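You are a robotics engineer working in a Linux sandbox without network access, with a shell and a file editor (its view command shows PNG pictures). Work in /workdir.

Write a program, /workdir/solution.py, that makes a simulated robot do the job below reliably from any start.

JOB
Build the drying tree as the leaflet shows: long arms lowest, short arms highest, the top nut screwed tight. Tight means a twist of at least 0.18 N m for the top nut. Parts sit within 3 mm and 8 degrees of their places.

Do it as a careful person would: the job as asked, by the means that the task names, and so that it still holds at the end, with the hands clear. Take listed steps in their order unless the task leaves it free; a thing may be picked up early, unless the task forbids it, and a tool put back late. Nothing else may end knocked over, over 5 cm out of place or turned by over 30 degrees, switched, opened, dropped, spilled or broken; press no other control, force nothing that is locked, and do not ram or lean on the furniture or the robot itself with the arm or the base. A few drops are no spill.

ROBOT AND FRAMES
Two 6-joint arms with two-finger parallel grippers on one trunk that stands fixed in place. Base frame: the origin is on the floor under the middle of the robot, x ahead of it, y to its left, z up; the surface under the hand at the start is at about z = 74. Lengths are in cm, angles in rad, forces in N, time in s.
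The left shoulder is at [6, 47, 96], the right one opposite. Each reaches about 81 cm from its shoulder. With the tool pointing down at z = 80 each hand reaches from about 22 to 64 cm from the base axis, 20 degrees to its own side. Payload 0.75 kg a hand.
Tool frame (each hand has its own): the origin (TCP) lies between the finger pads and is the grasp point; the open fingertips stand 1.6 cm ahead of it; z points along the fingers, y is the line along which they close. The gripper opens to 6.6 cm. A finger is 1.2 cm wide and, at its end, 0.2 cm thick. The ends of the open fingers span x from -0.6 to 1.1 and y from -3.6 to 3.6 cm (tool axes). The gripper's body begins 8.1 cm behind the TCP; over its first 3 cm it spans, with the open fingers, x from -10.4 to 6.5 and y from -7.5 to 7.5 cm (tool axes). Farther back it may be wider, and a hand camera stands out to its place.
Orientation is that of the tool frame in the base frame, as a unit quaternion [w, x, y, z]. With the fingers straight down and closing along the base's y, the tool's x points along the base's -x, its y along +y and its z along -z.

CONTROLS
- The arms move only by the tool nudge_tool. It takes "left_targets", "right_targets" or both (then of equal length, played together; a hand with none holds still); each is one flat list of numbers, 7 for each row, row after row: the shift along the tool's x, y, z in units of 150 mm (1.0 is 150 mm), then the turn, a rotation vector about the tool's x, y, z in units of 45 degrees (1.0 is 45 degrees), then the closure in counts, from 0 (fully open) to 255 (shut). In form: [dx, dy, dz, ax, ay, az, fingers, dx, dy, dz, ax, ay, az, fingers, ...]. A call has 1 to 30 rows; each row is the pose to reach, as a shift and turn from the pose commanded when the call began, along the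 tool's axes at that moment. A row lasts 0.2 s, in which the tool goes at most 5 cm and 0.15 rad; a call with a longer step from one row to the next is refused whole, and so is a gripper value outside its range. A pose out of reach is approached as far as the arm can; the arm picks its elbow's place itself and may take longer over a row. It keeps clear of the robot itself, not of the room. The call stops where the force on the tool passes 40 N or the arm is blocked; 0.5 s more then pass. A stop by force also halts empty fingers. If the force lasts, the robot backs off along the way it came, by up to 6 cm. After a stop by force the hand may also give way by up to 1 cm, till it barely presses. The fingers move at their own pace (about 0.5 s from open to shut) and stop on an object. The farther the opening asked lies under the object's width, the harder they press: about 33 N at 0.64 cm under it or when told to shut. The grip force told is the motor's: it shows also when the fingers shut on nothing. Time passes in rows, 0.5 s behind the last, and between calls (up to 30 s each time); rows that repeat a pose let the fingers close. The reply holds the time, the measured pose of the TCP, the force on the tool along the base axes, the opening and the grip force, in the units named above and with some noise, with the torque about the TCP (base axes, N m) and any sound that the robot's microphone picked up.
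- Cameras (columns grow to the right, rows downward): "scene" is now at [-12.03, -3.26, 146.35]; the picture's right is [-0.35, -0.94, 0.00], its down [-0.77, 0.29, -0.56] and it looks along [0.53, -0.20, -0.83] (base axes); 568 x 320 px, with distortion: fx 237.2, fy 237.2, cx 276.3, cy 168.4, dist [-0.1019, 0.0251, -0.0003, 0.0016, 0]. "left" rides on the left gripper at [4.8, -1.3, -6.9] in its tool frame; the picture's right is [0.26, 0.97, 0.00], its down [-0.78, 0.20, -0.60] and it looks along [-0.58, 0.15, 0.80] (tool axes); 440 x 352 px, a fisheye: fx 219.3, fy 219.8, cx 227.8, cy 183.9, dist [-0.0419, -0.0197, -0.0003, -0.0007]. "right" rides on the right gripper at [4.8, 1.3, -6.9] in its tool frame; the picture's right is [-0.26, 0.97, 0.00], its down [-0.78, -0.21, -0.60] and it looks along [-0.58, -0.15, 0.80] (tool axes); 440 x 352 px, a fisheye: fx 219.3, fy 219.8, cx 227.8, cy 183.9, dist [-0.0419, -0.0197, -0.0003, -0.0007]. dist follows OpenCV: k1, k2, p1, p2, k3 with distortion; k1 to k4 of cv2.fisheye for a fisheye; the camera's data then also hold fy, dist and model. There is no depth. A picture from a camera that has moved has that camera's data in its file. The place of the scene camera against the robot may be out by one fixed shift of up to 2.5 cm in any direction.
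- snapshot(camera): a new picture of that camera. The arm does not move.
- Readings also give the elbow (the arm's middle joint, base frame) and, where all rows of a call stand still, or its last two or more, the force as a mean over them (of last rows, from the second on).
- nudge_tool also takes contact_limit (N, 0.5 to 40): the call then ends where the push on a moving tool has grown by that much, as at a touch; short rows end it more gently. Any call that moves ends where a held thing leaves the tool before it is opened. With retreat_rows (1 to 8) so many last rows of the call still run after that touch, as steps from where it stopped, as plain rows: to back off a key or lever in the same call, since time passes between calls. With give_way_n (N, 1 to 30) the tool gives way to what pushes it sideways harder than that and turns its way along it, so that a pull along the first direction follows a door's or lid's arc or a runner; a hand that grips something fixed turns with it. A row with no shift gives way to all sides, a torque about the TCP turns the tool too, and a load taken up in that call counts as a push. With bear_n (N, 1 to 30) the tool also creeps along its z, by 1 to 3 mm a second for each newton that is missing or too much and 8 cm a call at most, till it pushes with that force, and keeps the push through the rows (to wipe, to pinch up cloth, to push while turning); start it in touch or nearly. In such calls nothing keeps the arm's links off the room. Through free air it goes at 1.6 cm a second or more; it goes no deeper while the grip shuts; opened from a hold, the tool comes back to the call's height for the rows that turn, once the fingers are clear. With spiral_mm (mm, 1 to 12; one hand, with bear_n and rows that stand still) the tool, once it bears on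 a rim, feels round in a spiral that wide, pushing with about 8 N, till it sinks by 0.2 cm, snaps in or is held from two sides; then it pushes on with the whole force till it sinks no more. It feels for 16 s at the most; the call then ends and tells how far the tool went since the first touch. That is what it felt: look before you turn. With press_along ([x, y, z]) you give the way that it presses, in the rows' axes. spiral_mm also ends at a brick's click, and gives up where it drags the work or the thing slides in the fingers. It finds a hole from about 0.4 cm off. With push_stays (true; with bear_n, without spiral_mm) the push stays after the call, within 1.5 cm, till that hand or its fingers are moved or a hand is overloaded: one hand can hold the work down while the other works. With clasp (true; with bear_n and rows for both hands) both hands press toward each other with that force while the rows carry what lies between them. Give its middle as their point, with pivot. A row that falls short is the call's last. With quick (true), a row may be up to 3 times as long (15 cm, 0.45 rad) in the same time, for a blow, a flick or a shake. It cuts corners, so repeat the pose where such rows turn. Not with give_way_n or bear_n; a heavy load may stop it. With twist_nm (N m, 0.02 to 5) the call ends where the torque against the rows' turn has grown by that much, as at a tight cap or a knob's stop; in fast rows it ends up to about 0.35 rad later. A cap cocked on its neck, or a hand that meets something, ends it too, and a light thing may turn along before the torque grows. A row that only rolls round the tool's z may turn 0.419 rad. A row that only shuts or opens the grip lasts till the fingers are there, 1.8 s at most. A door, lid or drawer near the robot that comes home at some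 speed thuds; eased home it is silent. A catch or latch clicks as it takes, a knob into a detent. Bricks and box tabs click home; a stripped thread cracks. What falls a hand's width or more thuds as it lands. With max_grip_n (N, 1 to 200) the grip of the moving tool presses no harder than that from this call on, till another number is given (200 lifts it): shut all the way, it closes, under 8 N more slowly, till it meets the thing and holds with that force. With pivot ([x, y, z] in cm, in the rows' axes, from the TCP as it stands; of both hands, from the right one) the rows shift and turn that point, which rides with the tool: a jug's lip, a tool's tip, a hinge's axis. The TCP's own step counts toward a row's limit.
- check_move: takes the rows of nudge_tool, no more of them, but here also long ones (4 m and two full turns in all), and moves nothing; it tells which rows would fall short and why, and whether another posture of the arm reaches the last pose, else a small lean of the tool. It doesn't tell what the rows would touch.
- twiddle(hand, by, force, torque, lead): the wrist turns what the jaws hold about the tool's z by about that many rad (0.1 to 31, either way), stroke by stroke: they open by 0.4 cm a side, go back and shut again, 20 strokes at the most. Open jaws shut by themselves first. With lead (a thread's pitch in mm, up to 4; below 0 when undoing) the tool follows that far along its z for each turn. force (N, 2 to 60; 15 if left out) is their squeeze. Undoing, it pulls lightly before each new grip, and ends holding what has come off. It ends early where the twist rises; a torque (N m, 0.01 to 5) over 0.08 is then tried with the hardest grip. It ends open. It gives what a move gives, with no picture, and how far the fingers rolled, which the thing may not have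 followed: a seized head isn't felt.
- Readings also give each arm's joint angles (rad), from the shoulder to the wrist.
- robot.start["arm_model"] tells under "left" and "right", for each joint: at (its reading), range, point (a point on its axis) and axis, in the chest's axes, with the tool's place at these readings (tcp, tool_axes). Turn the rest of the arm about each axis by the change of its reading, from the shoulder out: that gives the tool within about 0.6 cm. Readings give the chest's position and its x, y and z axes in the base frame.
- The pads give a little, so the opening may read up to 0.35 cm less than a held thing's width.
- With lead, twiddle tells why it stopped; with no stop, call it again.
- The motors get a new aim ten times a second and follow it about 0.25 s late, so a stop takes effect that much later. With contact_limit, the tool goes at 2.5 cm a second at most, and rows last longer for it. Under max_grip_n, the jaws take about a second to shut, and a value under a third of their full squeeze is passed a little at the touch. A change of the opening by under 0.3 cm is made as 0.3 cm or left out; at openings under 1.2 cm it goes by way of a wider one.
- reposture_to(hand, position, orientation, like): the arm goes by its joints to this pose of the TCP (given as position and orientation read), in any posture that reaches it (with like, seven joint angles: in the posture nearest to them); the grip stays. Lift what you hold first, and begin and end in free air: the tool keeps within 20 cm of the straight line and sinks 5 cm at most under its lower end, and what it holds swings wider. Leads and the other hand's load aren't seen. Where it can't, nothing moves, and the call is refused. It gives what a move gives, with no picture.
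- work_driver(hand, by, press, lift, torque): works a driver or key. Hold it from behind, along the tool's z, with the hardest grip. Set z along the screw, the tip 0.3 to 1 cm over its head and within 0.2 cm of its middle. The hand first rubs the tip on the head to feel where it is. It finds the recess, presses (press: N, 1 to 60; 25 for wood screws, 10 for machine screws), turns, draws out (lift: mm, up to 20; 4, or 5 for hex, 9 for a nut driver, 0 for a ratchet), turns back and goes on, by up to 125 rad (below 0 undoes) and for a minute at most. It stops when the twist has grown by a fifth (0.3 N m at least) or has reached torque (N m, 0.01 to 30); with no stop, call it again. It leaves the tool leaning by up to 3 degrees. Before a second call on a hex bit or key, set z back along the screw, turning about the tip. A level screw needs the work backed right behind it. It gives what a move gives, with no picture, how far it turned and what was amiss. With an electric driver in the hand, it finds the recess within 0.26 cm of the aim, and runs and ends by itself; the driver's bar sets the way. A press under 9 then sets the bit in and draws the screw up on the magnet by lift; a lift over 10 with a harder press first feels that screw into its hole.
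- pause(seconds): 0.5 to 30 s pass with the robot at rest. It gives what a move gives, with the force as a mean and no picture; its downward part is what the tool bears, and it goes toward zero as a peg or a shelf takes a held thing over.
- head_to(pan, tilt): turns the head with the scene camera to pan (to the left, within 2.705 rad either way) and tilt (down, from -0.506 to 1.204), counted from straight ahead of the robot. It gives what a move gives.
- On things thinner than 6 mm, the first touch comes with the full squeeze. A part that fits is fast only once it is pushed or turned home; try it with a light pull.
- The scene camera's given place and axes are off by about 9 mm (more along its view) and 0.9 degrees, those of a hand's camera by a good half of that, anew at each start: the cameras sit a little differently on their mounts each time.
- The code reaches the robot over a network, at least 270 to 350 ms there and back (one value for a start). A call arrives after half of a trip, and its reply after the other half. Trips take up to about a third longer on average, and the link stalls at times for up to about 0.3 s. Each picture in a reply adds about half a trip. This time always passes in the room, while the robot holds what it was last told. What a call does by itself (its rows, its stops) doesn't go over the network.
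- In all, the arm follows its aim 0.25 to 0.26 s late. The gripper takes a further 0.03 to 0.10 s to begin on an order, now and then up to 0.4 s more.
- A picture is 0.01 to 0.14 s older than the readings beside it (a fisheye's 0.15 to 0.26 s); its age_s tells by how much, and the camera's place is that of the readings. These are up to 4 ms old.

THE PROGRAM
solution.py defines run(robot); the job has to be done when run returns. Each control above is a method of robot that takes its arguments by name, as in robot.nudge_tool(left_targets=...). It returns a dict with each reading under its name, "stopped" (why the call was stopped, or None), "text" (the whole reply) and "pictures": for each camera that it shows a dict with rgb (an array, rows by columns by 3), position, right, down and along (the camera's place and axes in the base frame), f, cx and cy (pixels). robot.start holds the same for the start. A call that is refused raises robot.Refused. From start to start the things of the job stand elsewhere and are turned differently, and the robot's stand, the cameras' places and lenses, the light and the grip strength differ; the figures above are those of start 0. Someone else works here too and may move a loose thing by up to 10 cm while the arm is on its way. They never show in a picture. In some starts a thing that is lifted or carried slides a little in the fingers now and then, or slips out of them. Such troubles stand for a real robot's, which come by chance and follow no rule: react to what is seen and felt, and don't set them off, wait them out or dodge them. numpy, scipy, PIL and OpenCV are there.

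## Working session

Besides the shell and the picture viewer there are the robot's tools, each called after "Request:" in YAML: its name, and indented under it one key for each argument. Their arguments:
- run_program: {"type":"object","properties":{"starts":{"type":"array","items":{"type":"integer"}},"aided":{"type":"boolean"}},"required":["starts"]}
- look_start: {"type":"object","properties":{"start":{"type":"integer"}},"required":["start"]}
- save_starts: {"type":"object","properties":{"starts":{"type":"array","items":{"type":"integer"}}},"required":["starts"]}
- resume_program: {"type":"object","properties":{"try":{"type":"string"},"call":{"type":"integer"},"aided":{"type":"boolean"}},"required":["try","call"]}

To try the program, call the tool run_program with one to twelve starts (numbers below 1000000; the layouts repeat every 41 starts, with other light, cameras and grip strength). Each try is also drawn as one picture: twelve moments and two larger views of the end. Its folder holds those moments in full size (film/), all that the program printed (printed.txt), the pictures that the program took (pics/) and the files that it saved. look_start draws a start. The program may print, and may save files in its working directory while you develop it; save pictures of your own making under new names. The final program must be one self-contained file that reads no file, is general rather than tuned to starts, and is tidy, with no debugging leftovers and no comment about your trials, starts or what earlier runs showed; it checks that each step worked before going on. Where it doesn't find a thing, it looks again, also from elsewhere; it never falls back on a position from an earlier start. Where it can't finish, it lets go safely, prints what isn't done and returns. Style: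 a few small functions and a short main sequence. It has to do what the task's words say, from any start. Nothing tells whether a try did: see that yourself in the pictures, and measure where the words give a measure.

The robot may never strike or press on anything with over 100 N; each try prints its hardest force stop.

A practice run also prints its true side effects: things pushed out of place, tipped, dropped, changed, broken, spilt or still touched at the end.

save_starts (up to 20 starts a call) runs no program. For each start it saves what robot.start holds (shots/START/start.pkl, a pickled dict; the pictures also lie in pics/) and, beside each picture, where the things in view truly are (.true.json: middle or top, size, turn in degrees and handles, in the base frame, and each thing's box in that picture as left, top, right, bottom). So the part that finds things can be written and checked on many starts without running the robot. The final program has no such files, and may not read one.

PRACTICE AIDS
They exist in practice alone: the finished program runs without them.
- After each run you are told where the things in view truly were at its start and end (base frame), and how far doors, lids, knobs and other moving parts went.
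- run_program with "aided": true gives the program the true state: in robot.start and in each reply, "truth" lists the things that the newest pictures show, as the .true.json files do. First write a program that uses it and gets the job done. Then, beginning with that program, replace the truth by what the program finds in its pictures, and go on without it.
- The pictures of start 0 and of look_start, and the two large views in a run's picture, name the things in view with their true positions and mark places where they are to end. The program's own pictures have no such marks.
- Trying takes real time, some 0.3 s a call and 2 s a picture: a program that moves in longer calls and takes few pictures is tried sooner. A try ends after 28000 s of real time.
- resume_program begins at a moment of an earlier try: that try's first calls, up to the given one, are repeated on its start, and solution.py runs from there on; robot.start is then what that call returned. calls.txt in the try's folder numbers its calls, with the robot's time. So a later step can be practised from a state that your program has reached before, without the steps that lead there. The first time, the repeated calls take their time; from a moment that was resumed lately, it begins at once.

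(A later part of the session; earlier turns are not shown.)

```bash
cd /workdir && cat src/p7_scene.py src/p8a_grips.py
```

```text
# ------------------------------------------------------------------ keeping clear of things

PLATE_EDGE, PLATE_TOP = 19.0, 83.5  # the plate that carries the arms
NOTHING = np.zeros((0, 4))
BLANKET = (TABLE + 13, np.zeros(SPOTS.shape[:2]))  # covers parts whose place is not known
HIGH = TABLE + 18  # the tool passes over every loose part at this height
BASES = np.array(beads([6], (-47, 47), (86, 93), 10.5))


class Scene:
    """The hands and all that is known of the table: the parts, and other things as (top, distance map)."""

    def __init__(self, robot):
        self.robot = robot
        self.hands = [Hand(robot, "left"), Hand(robot, "right")]
        self.hands[0].fellow, self.hands[1].fellow = self.hands[::-1]
        self.parts, self.tree = [], []
        self.planned = []  # the finished tree; while the foot is not at its site, also the way there
        self.tries = Counter()
        self.things = [(TABLE + 30, (66 - SPOTS[..., 0]).clip(0))]
        self.chance = np.random.default_rng(0)

    @property
    def loose(self):
        """The parts that lie about."""
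        return [part for part in self.parts if part not in self.tree + [hand.held for hand in self.hands]]

    @property
    def free(self):
        """The map of the spots that are not in or next to a tall thing."""
        return self.things[-1][1] > 1.5

    @property
    def holder(self):
        return next((hand for hand in self.hands if hand.held), None)

    def imagined(self, parts=(), without=(), things=()):
        """The scene as it would be with some more parts and things, and without some parts."""
        scene = copy(self)
        scene.parts, scene.things = [part for part in self.parts if part not in without] + [*parts], self.things + [*things]
        return scene

    def look(self, hand):
        """A picture from a hand's camera; what the hand holds is masked out, but shows in the picture's `inside`."""
        view = View(self.robot.snapshot(camera=hand.side)["pictures"][hand.side], hand, hand.fellow.balls())
        if hand.held:
            view, inside = view.without([hand.held]), view.riding()
            view.inside = inside
        return view


class Space:
    """Where one arm may go while the other stands still, or is as given; at first as the hand is now."""

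    def __init__(self, scene, hand, ignore=(), other=None):
        self.scene, self.hand = scene, hand
        self.bulk = Bulk([part for part in scene.parts if part is not hand.held and part not in ignore])
        self.other = hand.fellow.balls() if other is None else other
        self.width, self.load = hand.width, carry(hand.hold, hand.held.shape.skin) if hand.held else NOTHING[:, :3]

    def fitted(self, width, load=NOTHING[:, :3]):
        """The same space for a hand with its jaws at some width and some points between them."""
        space = copy(self)
        space.width, space.load = min(width, OPEN), load
        return space

    def gaps(self, balls, table=True):
        points, cell = balls[:, :3], np.clip(((balls[:, :2] - CORNER) / CELL).round().astype(int), 0, np.array(SPOTS.shape[:2]) - 1)
        gaps = [points[:, 2] - TABLE * table, self.bulk.distance(points), np.maximum(points[:, 0] - PLATE_EDGE, points[:, 2] - PLATE_TOP)]
        gaps += [np.hypot(distance[tuple(cell.T)], (points[:, 2] - top).clip(0)) for top, distance in self.scene.things]
        if len(self.other):
            gaps.append((cdist(points, self.other[:, :3]) - self.other[:, 3]).min(1))
        return np.minimum.reduce(gaps) - balls[:, 3]

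    def clearance(self, q):
        """How near the arm, or its load, comes to anything; far below zero if the posture is out of reach."""
        if self.hand.room(q) < -0.03:
            return -9.0
        balls = self.hand.balls(q, self.width)
        load = layer(0.1, carry(tool_at(self.hand.side, q), self.load))
        outer, own = np.r_[balls[:-14], load], np.r_[balls[-9:], BASES]
        itself = (cdist(outer[:, :3], own[:, :3]) - own[:, 3] - outer[:, 3:]).min()
        return min(self.gaps(np.r_[balls[:-3], load]).min(), itself)

    def advance(self, start, end, margin):
        """How far the straight way from one posture to another keeps the margin, as a share of it."""
        far, safe, done = abs(end - start) @ [70, 70, 50, 28, 38, 20] + 1e-9, 0.0, 0.0
        while safe < far:
            spare = self.clearance(start + (end - start) * done / far) - margin
            if spare < 0:
                break
            safe, done = done, min(done + max(1.5 * spare, 0.8), far)
        return safe / far

    def route(self, goal, margin):
        """Postures that lead to the goal, a long way high up; the margin is given up only where there is no other way."""
        long = length(gap(self.hand.tool, tool_at(self.hand.side, goal))[:2]) > 13
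        first, last = (self.way_out(q, margin, long) for q in (self.hand.reachable(self.hand.q), goal))
        if self.clearance(first[-1]) < 0.1:
            first = self.least_bad_way_out(first[-1])
        for share in (1, 0.7, 0.4):
            its_margin = min(share * margin, *(self.clearance(end[-1]) - 0.05 for end in (first, last)))
            if its_margin > 0 and (middle := self.search(first[-1], last[-1], its_margin)):
                return first[1:] + self.shortened(middle, its_margin) + last[-2::-1]
        raise NoWay(f"no free way for the {self.hand.side} hand")

    def way_out(self, q, margin, climb):
        """From a posture that is low or near something, a straight move to one that is not."""
        tight, T = self.clearance(q), tool_at(self.hand.side, q)
        ways = (UP, unit(UP - T[:3, 2]), -T[:3, 2], *np.eye(3)[:2], *-np.eye(3)[:2])
        steps = [way * (HIGH - T[2, 3]) / way[2] for way in ways if climb and way[2] > 0.5 and T[2, 3] < HIGH - 2]
        for step in steps + [far * way for far in (2, 4, 7) for way in ways if tight < margin + 0.6 * climb]:
            end = joints_for(self.hand.side, pose(step) @ T)
            if self.clearance(end) > margin * (1 + 0.3 * climb) and self.advance(q, end, min(tight, 1) - 0.15) == 1:
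                return [q, end]
        return [q]

    def least_bad_way_out(self, q):
        """From a posture that seems to touch something, the straight move that frees it best."""
        T = tool_at(self.hand.side, q)
        ends = [self.hand.reachable(joints_for(self.hand.side, pose(far * unit(UP - lean * T[:3, 2] + aside)) @ T))
                for far in (4, 8) for lean in (0, 3) for aside in (0, *np.eye(3)[:2], *-np.eye(3)[:2])]
        return [q, max(ends, key=lambda end: sum(min(self.clearance(between), 0.5) for between in np.linspace(q, end, 9)))]

    def search(self, start, goal, margin):
        """A free way between two postures: straight, or by two trees of random steps that grow towards each other."""
        def grow(tree, aim):
            path = min(tree, key=lambda path: length(path[-1] - aim))
            share = self.advance(path[-1], aim, margin)
            if share == 1 or share * length(aim - path[-1]) > 0.08:
                tree.append(path + [aim if share == 1 else path[-1] + 0.8 * share * (aim - path[-1])])
                return tree[-1][-1]

        chance, side, trees, new = self.scene.chance, self.hand.side, [[[start]], [[goal]]], goal
        for turn in range(500):
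            tree = trees[turn % 2]
            if new is not None and grow(tree, new) is new:
                return trees[0][-1] + trees[1][-1][-2::-1]
            place = chance.uniform((20, -65, 90), (55, 10, 125)) * MIRROR[side].diagonal()[:3]
            aims = (joints_for(side, looking(place, chance.uniform(-3, 3), *chance.normal(0, 0.6, 2))),
                    tree[chance.integers(len(tree))][-1] + chance.normal(0, (0.3, 0.3, 0.3, 0.6, 0.5, 0.8)))
            new = grow(tree, aims[chance.integers(2)])

    def shortened(self, path, margin):
        for skip in range(len(path) - 1, 1, -1):
            for k in range(len(path) - skip):
                if self.advance(path[k], path[k + skip], margin) == 1:
                    return self.shortened(path[:k + 1] + path[k + skip:], margin)
        return path[1:]


def travel(scene, hand, goal, margin=2.0):
    for posture in Space(scene, hand).route(goal, margin):
        hand.follow([posture])


def park(scene, hand):
    """Takes a hand out to its own side."""
    mirror = MIRROR[hand.side]
    for height in (100, 108):
        q = joints_for(hand.side, mirror @ looking((32, -60, height), -0.4) @ mirror)
        if abs(q - hand.q).max() < 0.1:
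            return
        if Space(scene, hand).clearance(q) > 2:
            return travel(scene, hand, q)


# ------------------------------------------------------------------ choosing where to look from

GAZE = spin(1, 0.3)  # turns the tool so that the picture's free middle points along z


def insight(view, T, spots, bulk):
    """What a picture from the camera pose T tells of each spot: a 3 x 3 information matrix."""
    sight = spots - T[:3, 3]
    seen = pick_out(view.clear, view.project(spots, T)) * ~bulk.hides(spots, T[:3, 3], 0).any(1)
    way = unit(sight)
    return (seen * np.minimum(1, (22 / length(sight)) ** 2))[:, None, None] * (np.eye(3) - way[:, None] * way[..., None])


def facing(scene, hand, spots, distances, rises=(0.7, 1.5)):
    """Random tool poses from which the camera looks at one of the spots."""
    chance = scene.chance
    for _ in range(6000):
        gaze = looking(spots[chance.integers(len(spots))], chance.uniform(-np.pi, np.pi), np.pi / 2 - chance.uniform(*rises))
        yield gaze @ pose((0, 0, -chance.uniform(*distances))) @ spin(2, chance.normal(0, 0.5)) @ GAZE @ pose(-hand.mount[:3, 3])


def viewpoints(scene, hand, spots, count, poses, known, margin, apart):
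    """Those postures for some tool poses from which the camera adds most to what known pictures tell of the spots."""
    space, choices = Space(scene, hand), []
    blank = known[0] if hand.held and known else hand.blank
    for T in poses:
        q = joints_for(hand.side, T)
        eye = T @ hand.mount
        if hand.room(q) > 0.08 and eye[0, 3] > PLATE_EDGE and space.clearance(q) > margin:
            sight = insight(blank, eye, spots, space.bulk)
            way = unit(spots - eye[:3, 3])
            along = np.einsum("sk,bk->sb", way, space.other[:, :3] - eye[:3, 3]).clip(0, length(spots - eye[:3, 3])[:, None])
            blocked = (length(eye[:3, 3] + along[..., None] * way[:, None] - space.other[:, :3]) < space.other[:, 3] + 0.5).any(1)
            choices.append((q, sight * ~blocked[:, None, None], eye[:3, 3]))
            if len(choices) >= 120 + 30 * count:
                break
    told, chosen = sum((insight(view, view.T, spots, space.bulk) for view in known), 0.15 * np.eye(3)), []
    while choices and len(chosen) < count:
        q, sight, eye = max(choices, key=lambda choice: np.log(np.linalg.det(told + choice[1])).mean())
        told, chosen = told + sight, chosen + [q]
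        choices = [choice for choice in choices if length(choice[2] - eye) > apart]
    return chosen


def look_over(scene, hand, spots, count, poses=None, known=(), margin=3.0, apart=10.0):
    """Pictures of some spots from several sides."""
    poses = poses or facing(scene, hand, spots, (24, 32))
    postures, views = viewpoints(scene, hand, spots, count, poses, known, margin, apart), []
    while postures:
        with suppress(NoWay):
            travel(scene, hand, postures.pop(np.argmin([abs(q - hand.q).max() for q in postures])), 0.7 * margin)
            views.append(scene.look(hand))
    return views


def look_round(scene, spots, count, known=()):
    """Pictures of some spots on the table, from high up; each hand takes its own side and the middle."""
    views = []
    for hand in scene.hands:
        hand.jaws(OPEN)
        park(scene, hand)
    for hand in scene.hands:
        own = spots[carry(MIRROR[hand.side], spots)[:, 1] < 20]
        if len(own) > 0.2 * len(spots):
            views += look_over(scene.imagined(things=[BLANKET]), hand, own, count, known=[*known, *views])
            park(scene, hand)
    return views


# ------------------------------------------------------------------ keeping track of the parts

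WHOLE_TABLE = layer(TABLE + 1.5, np.mgrid[22:76:4, -66:67:4].reshape(2, -1).T)


def survey(scene):
    """Calibrates the hands and finds all parts and obstacles; what is unclear is looked at again."""
    hands, parts, views = scene.hands, scene.parts, look_round(scene, WHOLE_TABLE, 13)
    for hand in hands:
        own = [view for view in views if view.hand is hand]
        hand.white, hand.vivid = palette(own)
        hand.mount = true_mount(own)
    rough_offsets(hands, views)
    find_parts(views, parts, groups=("foot", "dish", "hub"))
    calibrate(hands, parts, views, 0.5)
    for _ in range(3):
        parts[:] = [part for part in parts if "arm" not in part.kind]
        spots = unexplained(views, parts)
        views += look_round(scene, np.r_[spots[spots[:, 0] < 68], WHOLE_TABLE[::3]], 6, views)
        calibrate(hands, parts, views, 0.2)
        scene.things = obstacles(views, parts)
        find_parts(views, parts, scene.free)
        if not missing(parts):
            break
    calibrate(hands, parts, views, 0.2)
    scene.things = obstacles(views, parts)


def look_again(scene, place=None):
    """Looks round a place, then over the whole table: forgets the loose parts that have gone and finds the missing ones."""
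    near = [] if place is None else [(WHOLE_TABLE[length(WHOLE_TABLE[:, :2] - place[:2]) < 15], 5)]
    for spots, count in [*near, (WHOLE_TABLE, 13)]:
        views = look_round(scene, spots, count) if len(spots) else []
        shown = [part for part in scene.loose if views and cdist(spots, [part.middle]).min() < 10]
        if shown:
            calibrate(scene.hands, shown, views, 0.02, scene.tree)
        for part in shown:
            good, seen = support(part, best_views(part.middle, views, 6), scene.parts)
            if good < 0.4 * seen - 10:
                scene.parts.remove(part)
        find_parts(views, scene.parts, scene.free)
        if views and not missing(scene.parts):
            break


# ------------------------------------------------------------------ ways to hold a part

PAD = np.array([0.4, 0, 1.0])  # the middle between the pads, in the tool's frame
SPARE = 1.6  # how much wider than a part the jaws open to take it

# For each round part: height of the pads, width there, directions, and whether it is fitted by this seat.
SEATS = {"foot": [(2.2, 2.6, 16, True)], "dish": [(1.3, 3.6, 16, True)], "hub": [(1.15, 5.9, 8, True)],
         "post": [(8.9, 1.2, 4, True), (2.0, 2.6, 16, False), (5.5, 2.6, 16, False)],
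         "top post": [(8.7, 1.2, 4, True), (2.0, 2.6, 16, False), (5.5, 2.6, 16, False)],
         "nut": [(2.55, 3.2, 16, False), (0.9, 2.3, 16, False)]}


class Grip:
    """A part's pose in the tool's frame, its width there, and whether it can be fitted when held so."""

    def __init__(self, hold, width, fits):
        self.hold, self.width, self.fits = hold, width, fits


def seats(kind):
    """Where the pads may lie: a frame along whose y they close, the width, the tool's tilts, and if it is for fitting."""
    slight, every = np.arange(-4, 5) * 0.2, np.arange(-15, 17) * np.pi / 16
    if "arm" in kind:
        long = SHAPES[kind].high[0, 0]
        yield pose((0.5, 0, 0.85)), 1.2, slight, True
        for along, roll, flip in itertools.product((3, 5.5, long - 6.5, long - 3.2), range(4), (0, np.pi)):
            yield pose((along, 0, 0.6)) @ spin(0, roll * np.pi / 2) @ pose((0, 0, 0.25), (0, 0, flip)), 1.2, slight, False
    for height, width, count, fits in SEATS.get(kind, ()):
        for frame in (pose((0, 0, height), (0, 0, 2 * np.pi * k / count)) for k in range(count)):
            yield frame, width, every, fits
            if kind == "hub":  # by its near end, for a longer reach
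                yield frame @ pose((-0.9, 0, 0.1)), width, [-0.8, -0.95], False
            if kind == "nut" and width > 3:  # to be screwed on, its axis must be the tool's
                yield frame @ pose((-PAD[0], 0, -0.25)), width, [0], True


@cache
def grips(kind):
    found = []
    for frame, width, tilts, fits in seats(kind):
        gripper = gripper_balls(width)
        gripper = np.r_[gripper, gripper * [1, -1, 1, 1]][np.tile(gripper[:, 2] < 0, 2)]
        for tilt in tilts:
            hold = inverse(frame @ DOWN @ spin(1, tilt) @ pose(-PAD))
            if (Bulk([Part(kind, hold)]).distance(gripper[:, :3]) - gripper[:, 3]).min() > -0.15:
                found.append(Grip(hold, width, fits and abs(tilt) < 0.81))
    return found


def backed(T, far):
    """A tool pose drawn back along its fingers."""
    return T @ pose((0, 0, -far))


def strain(space, poses, margins, room=0.0):
    """How awkward it is to be at some tool poses in turn: leaning, near a joint's limit or near things."""
    total = 0.0
    for T, margin in zip(poses, margins):
        q = joints_for(space.hand.side, T)
        if space.hand.room(q) < room or (spare := space.clearance(q) - margin) < 0:
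            return np.inf
        total += 2 * max(0.25 - space.hand.room(q), 0) + 0.15 * max(1 - spare, 0)
    return total + 2 * (1 + poses[0][2, 2])


def pickings(scene, part):
    """The ways to pick a part up, easiest first: (strain, hand, grip)."""
    ways = []
    for hand in scene.hands:
        space = Space(scene, hand, [part], NOTHING)
        for grip in grips(part.kind):
            T = part.T @ inverse(grip.hold)
            if T[2, 2] < -0.5:
                poses = T, backed(T, 4.5), raised(T, 3)
                ways.append((strain(space.fitted(grip.width + SPARE), poses, (0.03, 0.7, 0.3)), hand, grip))
    return sorted((way for way in ways if way[0] < np.inf), key=lambda way: way[0])


def placing(space, grip, hold, goals, mouth, slack):
    """The strain of fitting a part that is held so, and the index of the goal at which it is least."""
    tools, margins = [goal @ inverse(hold) for goal in goals], np.array([0.05, 0.3, 0.8]) - slack
    return min((strain(space.fitted(grip.width + 1), (T, backed(T, 3), raised(T, mouth + 1.5)), margins, 0.08 - slack / 7), k)
               for k, T in enumerate(tools))


def room_between(hand, hold, width, taken):
    """How far a hand's gripper is from the other's, when that takes the same part with a grip."""
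    own = gripper_balls(width + 1) @ MIRROR[hand.side]
    its = gripper_balls(min(taken.width + SPARE, OPEN)) @ MIRROR[hand.side] * [1, -1, 1, 1]
    return (cdist(carry(inverse(hold), own[:, :3]), carry(inverse(taken.hold), its[:, :3])) - own[:, 3:] - its[:, 3]).min()


def meeting(scene, giver, taken):
    """The giver's posture for an easy handover to a grip of the other hand, low and away from the table's edge."""
    taker, part, chance, ways = giver.fellow, giver.held, scene.chance, []
    giving, taking = Space(scene, giver, other=NOTHING), Space(scene, taker, [part]).fitted(taken.width + SPARE)
    for _ in range(8000):
        place = chance.uniform((28, -30, 82), (58, 30, 112))
        T = looking(place, chance.uniform(-np.pi, np.pi), *chance.normal(0, 0.4, 2))
        G = T @ taken.hold @ inverse(giver.hold)
        q = joints_for(giver.side, G)
        if T[2, 2] < -0.7 and giver.room(q) > 0.12 and taker.room(joints_for(taker.side, T)) > 0.12 and giving.clearance(q) > 3:
            taking.other = giver.balls(q)
            total = strain(taking, (T, backed(T, 4.5)), (0.6, 1.0)) + 0.03 * place[2] - 0.03 * min(giving.clearance(q), 8)
            leaving = Space(scene, giver, [part], taker.balls(joints_for(taker.side, T), taken.width)).fitted(giver.width + SPARE)
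            if total < np.inf and leaving.clearance(joints_for(giver.side, backed(G, 4))) > 1:
                ways.append((total, q))
                if len(ways) >= 25:
                    break
    return min(ways, key=lambda way: way[0])[1] if ways else None
```

```bash
cd /workdir && cat src/p8b_handling.py
```

```text
# ------------------------------------------------------------------ taking and passing a part

def find_near(scene, part, views, its_leeway):
    """Corrects a part's pose by some pictures from close by."""
    guesses = [nudged(part.T, part.middle, step) for step in scene.chance.multivariate_normal(np.zeros(6), its_leeway, 12)]
    if not refit(part, views, its_leeway, scene.parts, guesses):
        raise Lost(part, "is not where it was seen")


def squared(hold, grip):
    """The pose nearest to a hold in which the part lies flat between the pads."""
    return nudged(grip.hold, PAD, screw(pose(-PAD) @ hold @ inverse(grip.hold) @ pose(PAD)) * [1, 0, 1, 0, 1, 0])


def take(scene, hand, part, grip, its_leeway):
    """Looks at a part from close by, closes the jaws on it and checks that they hold it."""
    if hand.closure:
        hand.jaws(OPEN, max_grip_n=200)
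    travel(scene, hand, joints_for(hand.side, backed(part.T @ inverse(grip.hold), 4.5)))
    views = []
    for far in (2.4, 1.0):
        views.append(scene.look(hand))
        find_near(scene, part, views, its_leeway)
        T = part.T @ inverse(grip.hold)
        if Space(scene, hand, [part]).fitted(grip.width + SPARE).clearance(joints_for(hand.side, T)) < -0.3:
            raise NoWay(f"the {part.kind} cannot be taken as it lies now")
        hand.closure = 255 * max(1 - (grip.width + SPARE) / OPEN, 0)
        hand.glide(backed(T, far), speed=0.6)
    hand.settle(T @ pose(PAD), pose(PAD))
    hand.jaws(0)
    if abs(hand.width + 0.1 - grip.width) > 0.3:
        hand.jaws(grip.width + SPARE)
        hand.glide(backed(hand.tool, 4), speed=1)
        raise Lost(part, "was missed by the jaws")
    hand.held, hand.grip, hand.hold = part, grip, squared(inverse(hand.tool) @ part.T, grip)


def let_go(hand, spare=1.0):
    """Opens the jaws a little and draws back."""
    hand.held = None
    hand.relax()
    hand.jaws(hand.grip.width + spare)
    hand.glide(backed(hand.tool, 3.5), speed=0.8)


def take_from_table(scene, hand, part, grip):
    scene.tries.update([(part, hand), (part, hand, grip)])
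    park(scene, hand.fellow)
    take(scene, hand, part, grip, leeway((0.8, 0.8, 0.25), (0.02, 0.02, 0.1)))


def check_hold(scene, hand, views):
    """Measures how the part sits in the jaws."""
    part = Part(hand.held.kind, squared(hand.hold, hand.grip))
    about_pads = tied([part], PAD, leeway((0.25, 0.02, 0.25), (0, 0.15, 0)), 0.3)
    guesses = [nudged(part.T, PAD, np.array([x, 0, z, 0, turn, 0])) for x, z, turn in scene.chance.normal(0, (0.5, 0.5, 0.25), (25, 3))]
    seen = refit(part, [view.inside for view in views], about_pads, guesses=guesses)
    hand.hold, hand.held.T = part.T, hand.tool @ part.T
    return seen


def hand_over(scene, giver, wanted):
    """Passes the held part to the other hand, into the first of the wanted grips that can be met; tells whether it did."""
    taker, part = giver.fellow, giver.held
    check_hold(scene, giver, [scene.look(giver)])
    for grip in [grip for grip in wanted if room_between(giver, giver.hold, giver.width, grip) > 0.8][:12]:
        posture = meeting(scene, giver, grip)
        if posture is None:
            continue
        park(scene, taker)
        travel(scene, giver, posture)
        try:
            take(scene, taker, part, grip, leeway(0.5, 0.03))
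        except (Lost, NoWay):
            if not giver.held:
                raise
            check_hold(scene, giver, [scene.look(giver)])
            continue
        let_go(giver, SPARE)
        park(scene, giver)
        return True
    park(scene, taker)
    return False


# ------------------------------------------------------------------ fitting a part onto another

SEARCH = [(0, 0)] * 2 + [0.1 * np.sqrt(1 + 0.7 * k) * spin(2, 2.4 * k)[:2, 0] for k in range(30)]


def places_on(base, kind):
    """Where a part belongs on its base, in every way that it fits."""
    if "arm" in kind:
        return HOLES
    height = {"dish": 1.2, "hub": 7.5}.get(kind, 3.0 if base.kind == "foot" else 9.5)
    count = SHAPES[kind].turns or 12
    return [pose((0, 0, height), (0, 0, ("post" in kind) * np.pi / 4 + 2 * np.pi * k / count)) for k in range(count)]


def mouths_of(base, kind):
    """How high over its place a part meets each rim that it has to pass, the highest first."""
    tops = base.shape.high[::-1, -1] - places_on(base, kind)[0][2, 3]
    return [1.8] if "arm" in kind else list(tops[tops > 0.5])


def stem_at(scene, seat):
    """The parts of the tree's stem that are next to a point."""
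    return [part for part in scene.tree if "arm" not in part.kind and Bulk([part]).distance(seat[None]) < 2]


def close_views(scene, hand, seat, first):
    """A picture of the stem round a seat, with two more from a little aside."""
    spots = np.vstack([part.skin for part in stem_at(scene, seat)]) + 0.15 * UP
    spots = spots[(length(spots[:, :2] - seat[:2]) < 3.5) & (spots[:, 2] > seat[2] - 0.3)]
    asides = [pose(step) @ hand.tool for step in scene.chance.uniform((-5, -5, -1), (5, 5, 3), (600, 3))]
    return [first] + look_over(scene, hand, spots, 2, asides, [first], margin=1.1, apart=3)


def measure_stem(scene, hand, base, place, views):
    """Corrects the tree's pose by some pictures of the stem round a place."""
    seat = (base.T @ place)[:3, 3]
    group = stem_at(scene, seat)
    trial, others = [Part(part.kind, part.T) for part in group], [part for part in scene.parts if part not in (hand.held, *group)]
    fit(trial, views, [tied(trial, seat, leeway((0.6, 0.6, 0.3), (0.025, 0.025, 0.05)))], [leeway(0.02, 0.002)] * len(views),
        others + trial, (12, 9, 6, 4, 2.5, 1.5, 1.5))
    good, seen = np.sum([support(part, views, others + trial) for part in trial], axis=0)
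    if good < 0.4 * max(seen, 60):
        raise Lost(base, "is not where it was seen")
    moved = pose((trial[group.index(base)].T @ place)[:3, 3] - seat)
    for part in scene.tree:
        part.T = trial[group.index(part)].T if part in group else moved @ part.T


def line_up(scene, hand, base, place, mouth):
    """Takes the held part over its place, and measures it and, unless it is the dish and hides all, its base."""
    travel(scene, hand, joints_for(hand.side, raised(base.T @ place @ inverse(hand.hold), mouth + 1.5)))
    view = scene.look(hand)
    check_hold(scene, hand, [view])
    if hand.held.kind != "dish":
        view.clear = view.inside.without([Part(hand.held.kind, hand.hold)]).clear
        views = close_views(scene, hand, (base.T @ place)[:3, 3], view)
        measure_stem(scene, hand, base, place, views)
        check_hold(scene, hand, views[-2:])
    travel(scene, hand, joints_for(hand.side, raised(base.T @ place @ inverse(hand.hold), mouth + 1.2)), 0.6)


def height_over(goal, hand):
    return (inverse(goal) @ hand.tool @ hand.hold)[2, 3]


def rise(hand, mouth, aim, height):
    """Lifts the held part clear of a rim."""
    for lead in 0.013 + 0.005 * np.arange(6):
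        if height_over(mouth, hand) > height:
            break
        hand.dip(aim, hand.hold, -height - 0.15, lead)


def thread(hand, mouth):
    """Pecks about with the held part till it drops over a rim; tells whether it did."""
    depth, pecks = {"nut": (0.38, 12), "dish": (0.62, 32)}.get(hand.held.kind, (0.62, 12))
    hand.glide(mouth @ pose((0, 0, 0.5)), hand.hold, speed=0.3)
    touch = 0.0
    for aside in SEARCH[:pecks]:
        aim = mouth @ pose((*aside, touch))
        rise(hand, mouth, aim, touch + 0.3)
        hand.dip(aim, hand.hold, 0.65, wiggle=0.04)
        if height_over(mouth, hand) < min(touch, 0) - 0.3:
            hand.dip(mouth @ pose(screw(inverse(mouth) @ hand.tool @ hand.hold)[:3]), hand.hold, 0.45, wiggle=0.04)
            if height_over(mouth, hand) < -depth:
                return length(gap(mouth, hand.held.T)[:2]) < 0.7
        touch = np.clip(height_over(mouth, hand), -0.3, 0.3)
    return False


def slide(hand, goal):
    """Lowers the held part along the goal's axis, wiggling and pushing where it sticks."""
    stalls = 0
    while stalls < 3 and (left := height_over(goal, hand)) > (0.08 if stalls == 0 else -0.3):
        aside = (inverse(goal) @ hand.tool @ hand.hold)[:2, 3] / 2
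        to = goal @ pose((*aside, max(left - 0.7, -0.2 if stalls == 0 else left - 0.3)))
        aims = [joints_for(hand.side, to @ spin(2, 0.05 * way) @ inverse(hand.hold))
                for way in ((0, 1, 1, -1, -1, 0.5, -0.5, 0, 0) if stalls else (0, 0, 0))]
        lead = FRICTION * np.tanh((aims[-1] - hand.q) / 0.003) + hand.effort(-UP * (1 + 2.5 * stalls), hand.hold)
        hand.play([(hand.q + aims[0]) / 2 + lead] + [aim + lead for aim in aims], pressing=True)
        stalls = stalls + 1 if left - height_over(goal, hand) < 0.1 else 0


def height_left(scene, part, base, place, views):
    """How high a part that was let go sits over its place, measured against the stem."""
    seat = (base.T @ place)[:3, 3]
    group = stem_at(scene, seat)
    others = [other for other in scene.parts if other not in (part, *group)]

    def tried(height):
        trial = [Part(part.kind, base.T @ place @ pose((0, 0, height))), *(Part(other.kind, other.T) for other in group)]
        together = tied(trial, seat, leeway(0.3, 0.03))
        together[:6, :6] += tied(trial[:1], seat, leeway((0.01, 0.01, 0.3), 0.03))
        fit(trial, views, [together], [leeway(0.02, 0.002)] * len(views), others + trial, (9, 6, 4, 2.5, 1.5, 1.5))
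        good, seen = np.transpose([support(thing, views, others + trial) for thing in trial])
        return ((good - 0.35 * seen).sum() - 4 * (height > 0) * len(views), good[0] / max(seen[0], 40), trial[0].T,
                inverse(trial[1 + group.index(base)].T @ place))

    _, part.share, part.T, back = max(map(tried, (0, 0.6, 1.4, 2.4)), key=lambda result: result[0])
    return (back @ part.T)[2, 3]


def push_home(scene, hand, base, place):
    """Slides the held part down to its place and lets go; if it is seen to sit higher, it is taken again. Tells whether it is home."""
    part = hand.held
    for _ in range(2):
        slide(hand, base.T @ place)
        let_go(hand)
        view = scene.look(hand)
        height = height_left(scene, part, base, place, [view])
        if abs(height) > 0.17 or part.share < 0.55:
            height = height_left(scene, part, base, place, close_views(scene, hand, (base.T @ place)[:3, 3], view))
        if part.share < 0.4 or height < -0.4:
            raise Lost(part, "has not stayed on the tree")
        if height < 0.24:
            return True
        take(scene, hand, part, hand.grip, leeway(0.15, 0.02))
    return False


def screw_down(scene, hand, base, place):
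    """Runs the nut down its thread with a light grip, stroke by stroke, and then tightens it with a firm one."""
    nut, hand.held, reach = hand.held, None, 2.3
    for _ in range(20):
        hand.jaws(0, max_grip_n=8)
        free = hand.roll(reach - hand.rolled, twist_nm=0.12)
        hand.relax()
        hand.jaws(4.3)
        hand.roll(-reach - hand.rolled)
        find_near(scene, nut, [scene.look(hand)], leeway(0.3, 0.04))
        height = (inverse(base.T @ place) @ nut.T)[2, 3]
        over = pose(nut.T[:3, 3] + (3.3 - min(height, 0)) * UP, hand.tool[:3, :3])
        for _ in range(3):
            if length(gap(hand.tool, over)[:3]) > 0.15:
                hand.dip(over, np.eye(4), 0)
        if not free and height < 0.3 and tighten(hand):
            let_go(hand, 1.2)
            return True
    raise Trouble("the nut does not come tight")


def tighten(hand):
    """Turns the nut in small steps till the twist is well over what counts as tight; tells whether it got there."""
    hand.jaws(0, max_grip_n=200)
    twists = [0]
    while len(twists) < 70 and min(twists[-2:]) < 0.37 and hand.width > 2.9:
        hand.roll(0.015)
        twists.append(hand.twist)
    return min(twists[-2:]) >= 0.37


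def put_on(scene, hand, base, place):
    """Fits the held part and tells whether that worked; if it is still in the hand, it is lifted clear again."""
    mouths, fasten = mouths_of(base, hand.held.kind), screw_down if hand.held.kind == "nut" else push_home
    line_up(scene, hand, base, place, mouths[0])
    try:
        return all(thread(hand, base.T @ place @ pose((0, 0, mouth))) for mouth in mouths) and fasten(scene, hand, base, place)
    finally:
        if hand.held:
            hand.glide(raised(hand.held.T, mouths[0] + 1.3 - height_over(base.T @ place, hand)), hand.hold, speed=0.3)
```

```bash
cd /workdir && cat src/p8c_planning.py src/p9_main.py; cat dev/build.sh dev/trace.py dev/job.py dev/sub.py
```

```text
# ------------------------------------------------------------------ planning the tree and the room for it

HANDOVER, HOPELESS = 2.0, 9.0  # the strain of passing a part on, and of having to put it down again
SLACK = 0.35  # how much of the planned margins a part's true seat in the jaws may use up


def seating(tree, kind):
    """The part of a tree that the next one of a kind goes onto, and the places on it that are still free."""
    base = [part for part in tree if part.kind in (["hub"] if "arm" in kind else ["foot", "post", "top post"])][-1]
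    return base, [place for place in places_on(base, kind)
                  if all(length(gap(part.T, base.T @ place)[:3]) > 1 for part in tree if part.kind == kind)]


def completed(tree):
    """The tree as it will be."""
    tree = list(tree)
    for kind in ORDER[len(tree):]:
        base, places = seating(tree, kind)
        tree.append(Part(kind, base.T @ places[0]))
    return tree


def handy(hand, part, foot):
    """Whether a hand is near enough to the foot to fit a part; an arm it can always pass on."""
    return "arm" in part.kind or length((foot.T[:3, 3] - hand.shoulder)[:2]) < {"nut": 49, "dish": 69}.get(part.kind, 62)


def lifting_room(scene, part):
    """For some ways to lift a part straight up if no other lay about: the hand, and the balls that it passes through."""
    if getattr(part, "lifted_from", None) is not part.T:
        ways, part.lifted_from, part.rooms = pickings(scene.imagined(without=scene.loose), part), part.T, []
        for hand in scene.hands:
            own = [grip for _, its_hand, grip in ways if its_hand is hand]
            for grip in own[:6] + own[6::len(own) // 18 + 1]:
                postures = [joints_for(hand.side, raised(part.T, height) @ inverse(grip.hold)) for height in (0, 4, 8, 12)]
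                balls = [hand.balls(q, min(grip.width + SPARE, OPEN)) for q in postures]
                part.rooms.append((hand, np.vstack([np.r_[some[:-14:2], some[-14:-3]] for some in balls])))
    return part.rooms


def shut_in(scene, parts, tree):
    """Those of some parts that a tree would keep from being lifted straight up by a hand that can use them."""
    bulk = Bulk(tree)

    def free(part):
        rising = np.vstack([part.skin[::2] + height * UP for height in np.arange(0, 16, 1.5)])
        return bulk.distance(rising).min() > 0.7 and any(
            handy(hand, part, tree[0]) and (bulk.distance(room[:, :3]) - room[:, 3]).min() > 1.1 for hand, room in part.rooms)

    return [part for part in parts if lifting_room(scene, part) and not free(part)]


def next_places(scene, kind):
    """The base for the next part of a kind, and those places on it that shut in the fewest of its fellows."""
    built = scene.planned[:ORDER.index(kind, len(scene.tree))]
    base, places = seating(built, kind)
    if "arm" in kind and base in scene.tree:
        fellows = [part for part in scene.loose if part.kind == kind]
        harm = [len(shut_in(scene, fellows, built + [Part(kind, base.T @ place)])) for place in places]
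        places = [place for place, count in zip(places, harm) if count == min(harm)]
    return base, places


def fitting(scene, hand, kind, seat, grip, hold, slack=0.0):
    """The strain of fitting a part that is held so on a seat (a base and places), and the easiest of those places."""
    base, places = seat
    goals = [base.T @ place for place in places]
    total, k = placing(Space(scene, hand, other=NOTHING), grip, hold, goals, mouths_of(base, kind)[0], slack)
    return (total if grip.fits else np.inf), places[k]


def fitting_grips(scene, kind):
    """For each hand the grips with which it can fit the next part of a kind, easiest first, with their strain."""
    seat, found = next_places(scene, kind), {}
    for hand in scene.hands:
        strains = [(grip, fitting(scene, hand, kind, seat, grip, grip.hold)[0]) for grip in grips(kind) if grip.fits]
        found[hand] = dict(sorted((pair for pair in strains if pair[1] < np.inf), key=lambda pair: pair[1]))
    return found


def rating(scene, kind):
    """A function that tells how much work is left once a hand has a part of this kind in some grip."""
    usable = fitting_grips(scene, kind)

    @cache
    def ranking(hand, passes):
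        return sorted((grip for grip in grips(kind) if work(hand, grip, passes) < HOPELESS), key=lambda grip: work(hand, grip, passes))

    @cache
    def work(hand, grip, passes=2 * ("arm" in kind)):
        if grip in usable[hand] or not passes:
            return usable[hand].get(grip, HOPELESS)
        return next((HANDOVER + work(hand.fellow, taken, passes - 1) for taken in ranking(hand.fellow, passes - 1)
                     if room_between(hand, grip.hold, grip.width, taken) > 1.3), HOPELESS)

    return work


# ------------------------------------------------------------------ moving loose parts

def covered(scene, part):
    rising = np.vstack([part.skin + height * UP for height in np.arange(0.7, 4, 0.7)])
    return Bulk([other for other in scene.parts if other is not part]).distance(rising).min() < -0.2


def liftings(scene, parts, work=lambda hand, grip: 0):
    """The ways to lift one of some parts, best first; a way that has been tried counts as worse."""
    ways = [(total + work(hand, grip) + scene.tries[part, hand, grip] + 0.5 * scene.tries[part, hand], hand, part, grip)
            for part in parts if not covered(scene, part) for total, hand, grip in pickings(scene, part)]
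    return sorted(ways, key=lambda way: way[0])


def lift(scene, ways, parts):
    """Picks a part up in the best of some ways; if there is none, picks up what is in the way of the parts."""
    if not ways:
        near = sorted((part for part in scene.loose if part.kind != "foot"), key=lambda part: Bulk(parts).distance(part.skin).min())
        near = [part for part in near if part not in parts][:5]
        ways = liftings(scene, [part for part in near if liftings(scene.imagined(without=[part]), parts)]) or liftings(scene, near[:2])
    if not ways:
        raise NoWay(f"no hand can get at the {parts[0].kind}")
    _, hand, part, grip = ways[0]
    take_from_table(scene, hand, part, grip)
    hand.glide(raised(hand.tool, 3.5), speed=0.8)


def rests(kind):
    """The ways in which a part is put on the table."""
    shape = SHAPES[kind]
    turns = [spin(0, np.pi / 2), spin(0, -np.pi / 2), spin(1, 1.85 / shape.high[0, 0])] if "arm" in kind else [np.eye(4)]
    return [raised(T, TABLE - carry(T, shape.points)[:, 2].min()) for T in turns]


def free_spots(scene, hand):
    """Places for the held part that the hand reaches, clear of all things and of the planned tree: (strain, part there)."""
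    kind, chance, space = hand.held.kind, scene.chance, Space(scene, hand, other=NOTHING)
    empty, planned, ways = space.fitted(hand.width + SPARE), Bulk(scene.planned), rests(kind)
    for _ in range(4000):
        part = Part(kind, pose(chance.uniform((26, -62, 0), (64, 62, 0)), chance.uniform(-np.pi, np.pi) * UP) @ ways[chance.integers(len(ways))])
        T, skin = part.T @ inverse(hand.hold), part.skin
        if hand.room(joints_for(hand.side, T)) > 0.08 and skin[:, 0].min() > 25 and abs(skin[:, 1]).max() < 64:
            room = min(space.bulk.distance(skin).min(), planned.distance(skin).min(), space.gaps(layer(0, skin), table=False).min())
            if room > 2 and (total := strain(empty, (T, backed(T, 3.5), raised(T, 3)), (0.05, 0.7, 0.7))) < np.inf:
                yield total + 0.25 * max(7 - room, 0) + 0.01 * length(part.middle - hand.held.middle), part


def best_spot(scene, hand):
    """Where the held part is out of the way and easy to fetch when its turn comes, or else easy for the other hand to move on."""
    kind, work = hand.held.kind, rating(scene, hand.held.kind)
    stage = scene.planned[:len(ORDER) - 1 - ORDER[::-1].index(kind)]
    now, then = scene.imagined(without=[hand.held]), scene.imagined(stage[len(scene.tree):], [hand.held])

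    def fetching(part):
        later = not shut_in(then, [part], stage)
        return 5 * (not later) + min([way[0] for way in liftings(then if later else now, [part], work)], default=20)

    spots = sorted(itertools.islice(free_spots(scene, hand), 200), key=lambda spot: spot[0])
    across = sorted(spots, key=lambda spot: spot[0] + 0.2 * length(spot[1].middle - hand.fellow.shoulder))
    outside = itertools.islice((spot for spot in spots[:60] if not shut_in(then, [spot[1]], stage)), 10)
    if not spots:
        raise NoWay(f"there is no room to put the {kind} down")
    return min([*outside, *across[:8]], key=lambda spot: spot[0] + fetching(spot[1]))[1].T


def set_down(scene, hand):
    """Puts the held part on the table."""
    part = hand.held
    park(scene, hand.fellow)
    check_hold(scene, hand, [scene.look(hand)])
    goal = raised(best_spot(scene, hand), 0.05)
    travel(scene, hand, joints_for(hand.side, raised(goal, 3) @ inverse(hand.hold)))
    check_hold(scene, hand, [scene.look(hand)])
    hand.glide(raised(goal, 0.6), hand.hold)
    hand.settle(goal, hand.hold)
    let_go(hand, SPARE)
    part.T = raised(goal, -0.05)


def clear_away(scene, in_the_way):
    """Sets parts aside for as long as a function names some that are in the way; none is moved more than thrice."""
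    while parts := [part for part in in_the_way() if scene.tries[part] < 3]:
        ways = sorted(liftings(scene, parts), key=lambda way: not handy(way[1], way[2], scene.planned[0]))
        scene.tries.update([ways[0][2]] if ways else parts)
        with suppress(NoWay):
            lift(scene, ways, parts)
        if scene.holder:
            set_down(scene, scene.holder)


def fetch(scene, kind):
    """Gets a part of this kind into a hand that can fit it; those that the tree would shut in come first."""
    for _ in range(10):
        hand = scene.holder
        if hand is None:
            parts, work = [part for part in scene.loose if part.kind == kind], rating(scene, kind)
            if not parts:
                raise Trouble(f"no {kind} has been found")
            lift(scene, liftings(scene, shut_in(scene, parts, scene.planned), work) or liftings(scene, parts, work), parts)
        elif hand.held.kind != kind:
            set_down(scene, hand)
        elif fitting(scene, hand, kind, next_places(scene, kind), hand.grip, hand.hold, SLACK)[0] < np.inf:
            return hand
        else:
            work = partial(rating(scene, kind), hand.fellow)
            if not ("arm" in kind and hand_over(scene, hand, sorted((grip for grip in grips(kind) if work(grip) < HOPELESS), key=work))):
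                set_down(scene, hand)
    raise Trouble(f"the {kind} cannot be taken so that it can be fitted")


# ------------------------------------------------------------------ the foot's site

REACH = 46.5  # how far from its shoulder a hand can turn the nut on the finished tree


def way_to(foot, site):
    """The foot at some points of the straight way to a site."""
    way = gap(foot.T, site)
    return [Part("foot", nudged(foot.T, foot.T[:3, 3], way * share)) for share in np.linspace(1, 0, int(length(way[:2]) / 3) + 1, False)]


def on_the_way(scene, way):
    """The loose parts that the foot, or the hand on it, would meet on a way."""
    bulk = Bulk(way)
    return [part for part in scene.loose
            if part.kind != "foot" and bulk.distance(part.skin).min() < (2 if "post" in part.kind else 0.8)]


def choose_site(scene, foot):
    """Where the foot is to stand: within a hand's reach for the nut, no arm pointing at its shoulder, little to clear away."""
    sites, space = [], Space(scene.imagined(without=scene.parts), scene.hands[0], other=NOTHING)
    for hand, far, bearing in itertools.product(scene.hands, (REACH, REACH - 1.5, REACH - 3), np.arange(0.3, 1.1, 0.025)):
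        bearing *= MIRROR[hand.side][1, 1]
        place = hand.shoulder[:2] + far * spin(2, bearing)[:2, 0]
        for yaw in bearing + np.array([1, 3]) * np.pi / 8:
            turn = (yaw - screw(foot.T)[5] + np.pi / 4) % (np.pi / 2) - np.pi / 4
            site = pose((*place, TABLE), (screw(foot.T)[5] + turn) * UP)
            way = way_to(foot, site)
            if place[0] > 30.5 and space.gaps(np.array([(*part.T[:2, 3], TABLE + 1, 8) for part in way]), table=False).min() > 0.5:
                sites.append((0.04 * length(place - foot.T[:2, 3]) + 0.7 * abs(turn)
                              + 0.12 * length(place - hand.fellow.shoulder[:2]) + 2 * (hand.side == "left"), site))
    best = (np.inf, None)
    for cost, site in sorted(sites, key=lambda pair: pair[0]):
        if cost < best[0]:
            tree, others = completed([Part("foot", site)]), [part for part in scene.loose if part.kind not in ("foot", "dish")]
            early = [part for part in others if part.kind == "long arm"]
            moved = {*on_the_way(scene, way_to(foot, site)), *shut_in(scene, early, tree[:4]),
                     *shut_in(scene, [part for part in others if part not in early], tree)}
            best = min(best, (cost + sum(3 if "arm" in part.kind and part.T[2, 2] > 0.9 else 1 for part in moved), site),
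                       key=lambda pair: pair[0])
    if best[1] is None:
        raise NoWay("the foot cannot be slid to within reach")
    return best[1]


def drag(scene, foot, goal):
    """Slides the foot, which is too heavy to carry, by its collar; the jaws close along the way that it goes."""
    way, ways = gap(foot.T, goal), []
    for total, hand, grip in pickings(scene, foot):
        start, end = foot.T @ inverse(grip.hold), goal @ inverse(grip.hold)
        total += strain(Space(scene, hand, [foot], NOTHING).fitted(grip.width + SPARE), (end, backed(end, 3.5)), (0.05, 0.7))
        if total < np.inf and abs(joints_for(hand.side, start) - joints_for(hand.side, end)).max() < 1.5:
            ways.append((total + 3 * abs(start[:3, 0] @ unit(way[:3])) + 0.3 * scene.tries[foot, hand, grip], hand, grip))
    if not ways:
        raise NoWay("no hand can slide the foot")
    _, hand, grip = min(ways, key=lambda way: way[0])
    take_from_table(scene, hand, foot, grip)
    start, pull = foot.T, 4 * UP + 3 * unit(way[:3])
    way = gap(start, goal) * [1, 1, 1, 1, 1, 1.6]  # the pads slip on the collar as they turn it
    for share in [*np.linspace(0, 1, int(max(length(way[:3]) / 1.3, abs(way[5]) / 0.1)) + 2)[1:], 1, 1, 1]:
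        to = nudged(start, start[:3, 3], way * share)
        aim = joints_for(hand.side, to @ inverse(hand.hold))
        aim += FRICTION * np.sign(aim - hand.q) + hand.effort(pull, hand.hold)
        hand.play(np.linspace(hand.q + hand.lead, aim, 6)[1:], pressing=True)
        miss = gap(foot.T, to)[:3] * [1, 1, 0]
        pull = (pull + miss).clip(-16, 16)
        if share == 1 and length(miss) < 0.4:
            break
    let_go(hand, SPARE)
    foot.T = pose((*foot.T[:2, 3], TABLE), screw(foot.T)[5] * UP)
    find_near(scene, foot, [scene.look(hand)], leeway((0.6, 0.6, 0.2), (0.005, 0.005, 0.3)))


# ------------------------------------------------------------------ the job

def place_foot(scene):
    foot = next((part for part in scene.parts if part.kind == "foot"), None)
    if foot is None:
        raise Trouble("no foot has been found")
    site = choose_site(scene, foot)
    way = way_to(foot, site)
    scene.planned = completed([Part("foot", site)]) + way
    clear_away(scene, lambda: on_the_way(scene, way))
    if on_the_way(scene, way):
        raise Trouble("no room can be made for the foot")
    for _ in range(10):
        miss = gap(foot.T, site)
        if length(miss[:2]) < 0.9 and abs(miss[5]) < 0.19:
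            return scene.tree.append(foot)
        stages = max(np.ceil(length(miss[:2]) / 8), 1)
        drag(scene, foot, nudged(foot.T, foot.T[:3, 3], miss * [1, 1, 0, 0, 0, 1] / stages))
    raise Trouble("the foot does not come to its site")


def add_part(scene, kind):
    """Makes room for the next part, fetches it and fits it."""
    scene.planned = completed(scene.tree)
    stage = scene.planned[:ORDER.index(kind) + 4 if "arm" in kind else len(scene.tree) + 1]
    clear_away(scene, lambda: shut_in(scene, [part for part in scene.loose if part.kind != kind], stage))
    for _ in range(4):
        hand = fetch(scene, kind)
        part, (base, places) = hand.held, next_places(scene, kind)
        place = fitting(scene, hand, kind, (base, places), hand.grip, hand.hold, SLACK)[1]
        if put_on(scene, hand, base, place):
            part.T = base.T @ place
            return scene.tree.append(part)
    raise Trouble(f"the {kind} does not go onto the {base.kind}")


def recover(scene, trouble):
    """Empties the hands and looks at how things stand now."""
    if isinstance(trouble, Dropped) and trouble.part in scene.loose:
        scene.parts.remove(trouble.part)
    while scene.holder:
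        set_down(scene, scene.holder)
    look_again(scene, trouble.part.middle if isinstance(trouble, Lost) else None)


def build(scene, kind):
    """One step of the leaflet, tried again after each trouble."""
    trouble = None
    for _ in range(8):
        try:
            if trouble:
                recover(scene, trouble)
            return place_foot(scene) if kind == "foot" else add_part(scene, kind)
        except Trouble as new:
            trouble = new
    raise trouble


def withdraw(scene):
    """Puts down what the hands hold and takes them clear."""
    for hand in scene.hands:
        with suppress(Trouble):
            if hand.held:
                set_down(scene, hand)
        with suppress(Trouble):
            hand.held = None
            hand.jaws(OPEN)
            park(scene, hand)


def run(robot):
    scene = Scene(robot)
    try:
        survey(scene)
        for kind in ORDER:
            build(scene, kind)
    except Trouble as trouble:
        print(f"Not finished: {trouble}. Still to be fitted: {', '.join(ORDER[len(scene.tree):])}.")
    withdraw(scene)
#!/bin/bash
# dev/build.sh            -> final solution ; dev/build.sh dev/x.py -> src + dev logger + scripts (their run() wins)
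cd /workdir
if [ -z "$1" ]; then cat src/p*.py > solution.py; else cat src/p*.py dev/logbot.py "$@" > solution.py; fi
python3 -m py_compile solution.py && wc -l solution.py


# ---- dev only: step trace
OUT = sys.stdout
def _tilt(T): return round(float(np.degrees(np.arccos(np.clip(-T[2, 2], -1, 1)))))
def _name(p): return f'{p.kind}@{p.middle[0]:.0f},{p.middle[1]:.0f}' + ('' if p.T[2, 2] > .95 else f'(up {p.T[2, 2]:.1f})')
def _say(scene, text):
    r = scene.robot; print(f'[{r.n}|{getattr(r, "clock", 0):.0f}s|{time.process_time():.0f}c] {text}', flush=True, file=OUT)
def traced(name, before=None, after=None):
    fn = globals()[name]
    def wrapper(*a, **k):
        if before: before(*a, **k)
        out = fn(*a, **k)
        if after: after(out, *a, **k)
        return out
    globals()[name] = wrapper
traced('take', lambda s, h, p, g, l: _say(s, f'  take {_name(p)} {h.side} tilt {_tilt(p.T @ inverse(g.hold))} w{g.width} {"fit" if g.fits else "-"} at {carry(inverse(g.hold), PAD).round(1)}'))
traced('set_down', lambda s, h: setattr(s, 'putting', h.held), lambda o, s, h: _say(s, f'  put {_name(s.putting)}'))
traced('hand_over', None, lambda o, s, h, w: _say(s, f'  handover {o} ({len(w)} grips)'))
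traced('choose_site', None, lambda o, s, f: _say(s, f'  site {screw(o)[[0, 1, 5]]} from {screw(f.T)[[0, 1, 5]]}'))
traced('drag', None, lambda o, s, f, g: _say(s, f'  dragged to {screw(f.T)[[0, 1, 5]]} goal {screw(g)[[0, 1, 5]]}'))
traced('recover', lambda s, t: _say(s, f'TROUBLE {type(t).__name__}: {t}  <{" ".join(f.name for f in traceback.extract_tb(t.__traceback__) if f.name != "wrapper")}>'))
traced('line_up', None, lambda o, s, h, b, pl, m: _say(s, f'  lined up {h.side} tilt {_tilt(h.tool)} room {h.room(h.q):.2f}'))
traced('build', lambda s, k: (mark(s), _say(s, f'{len(s.tree) + 1} {k}')))


# ---- dev only: the whole job with a trace file
OUT = open('trace.txt', 'w')
COUNT = Counter()
def _d(A, B):
    g = screw(inverse(A) @ B); return f'{g[:3].round(2)} {np.degrees(g[3:]).round(1)}'
def _keep(**k): KEPT.update(k)
KEPT = {}
traced('find_near', lambda s, p, v, l: _keep(T=p.T), lambda o, s, p, v, l: _say(s, f'      near {p.kind} {_d(KEPT["T"], p.T)} share {p.share:.2f}'))
def _after_hold(o, s, h, v):
    g = gap(KEPT['hold'], h.hold); big = length(carry(inverse(KEPT['hold']), PAD) - carry(inverse(h.hold), PAD)) > .35 or length(g[3:]) > .08
    _say(s, f'      hold {"SLID " * bool(big)}{o} pad {(carry(inverse(h.hold), PAD) - carry(inverse(KEPT["hold"]), PAD)).round(2)} turn {np.degrees(g[3:]).round(1)} w {h.width}')
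traced('check_hold', lambda s, h, v: _keep(hold=h.hold), _after_hold)
traced('take', None, lambda o, s, h, p, g, l: _say(s, f'    taken pad off {(carry(inverse(h.hold), PAD) - carry(inverse(g.hold), PAD)).round(2)} turn {np.degrees(gap(g.hold, h.hold)[3:]).round(1)} w {h.width}'))
traced('line_up', lambda s, h, b, pl, m: _keep(base=b.T), lambda o, s, h, b, pl, m: _say(s, f'    base moved {_d(KEPT["base"], b.T)} tilt {np.degrees(b.T[:2, 2]).round(1)}'))
_dip = Hand.dip
def _counted_dip(h, goal, held, depth, *a, **k):
    COUNT['pecks'] += int(depth == 0.65); _dip(h, goal, held, depth, *a, **k)
    if depth > 0 and 'mouth' in KEPT: KEPT['dips'].append(screw(inverse(KEPT['mouth']) @ h.tool @ held)[:3].round(2).tolist())
Hand.dip = _counted_dip
traced('thread', lambda h, m: _keep(pecks=COUNT['pecks'], mouth=m, dips=[]), lambda o, h, m: _say(h.robot.scene, f'    thread {o} pecks {COUNT["pecks"] - KEPT["pecks"]} {KEPT["dips"]}'))
traced('slide', None, lambda o, h, g: _say(h.robot.scene, f'    slid {_d(g, h.tool @ h.hold)} F {h.force}'))
traced('height_left', None, lambda o, s, p, b, pl, v: _say(s, f'    height left {o:.2f} share {p.share:.2f} views {len(v)}'))
traced('tighten', None, lambda o, h: _say(h.robot.scene, f'    tighten {o} twist {h.twist:.2f} w {h.width}'))
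traced('recover', lambda s, t: (COUNT.update(['troubles']), mark(s)))
traced('look_again', None, lambda o, s, *a: _say(s, f'  looked again, missing {dict(missing(s.parts))}'))
traced('build', None, lambda o, s, k: s.robot.save())
LAST, PATIENCE = 21, 6
class Enough(Exception): pass
_recover = recover
def recover(s, t):
    if COUNT['troubles'] >= PATIENCE: _say(s, f'GIVING UP at {t}'); raise Enough(f'too many troubles, the last: {t}')
    _recover(s, t)
def job(scene):
    try:
        if not scene.parts: survey(scene); _say(scene, f'surveyed, missing {dict(missing(scene.parts))}')
        for kind in ORDER[len(scene.tree):LAST]: build(scene, kind)
    except Enough as t: return print(t)
    except Trouble as t: _say(scene, f'FAILED {t}'); print('FAILED', t)
    finally: print(len(scene.tree), 'parts', dict(COUNT))
    withdraw(scene)
def run(robot): guarded(Scene(LogRobot(robot)), job)
def sub(f,a,b):
    f='/workdir/src/'+f if '/' not in f else f
    s=open(f).read(); assert s.count(a)==1,(f,a,s.count(a)); open(f,'w').write(s.replace(a,b))
def between(f,a,b,new):
    f='/workdir/src/'+f if '/' not in f else f
    s=open(f).read(); i=s.index(a); j=s.index(b,i+1) if b else len(s); open(f,'w').write(s[:i]+new+s[j:])
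```

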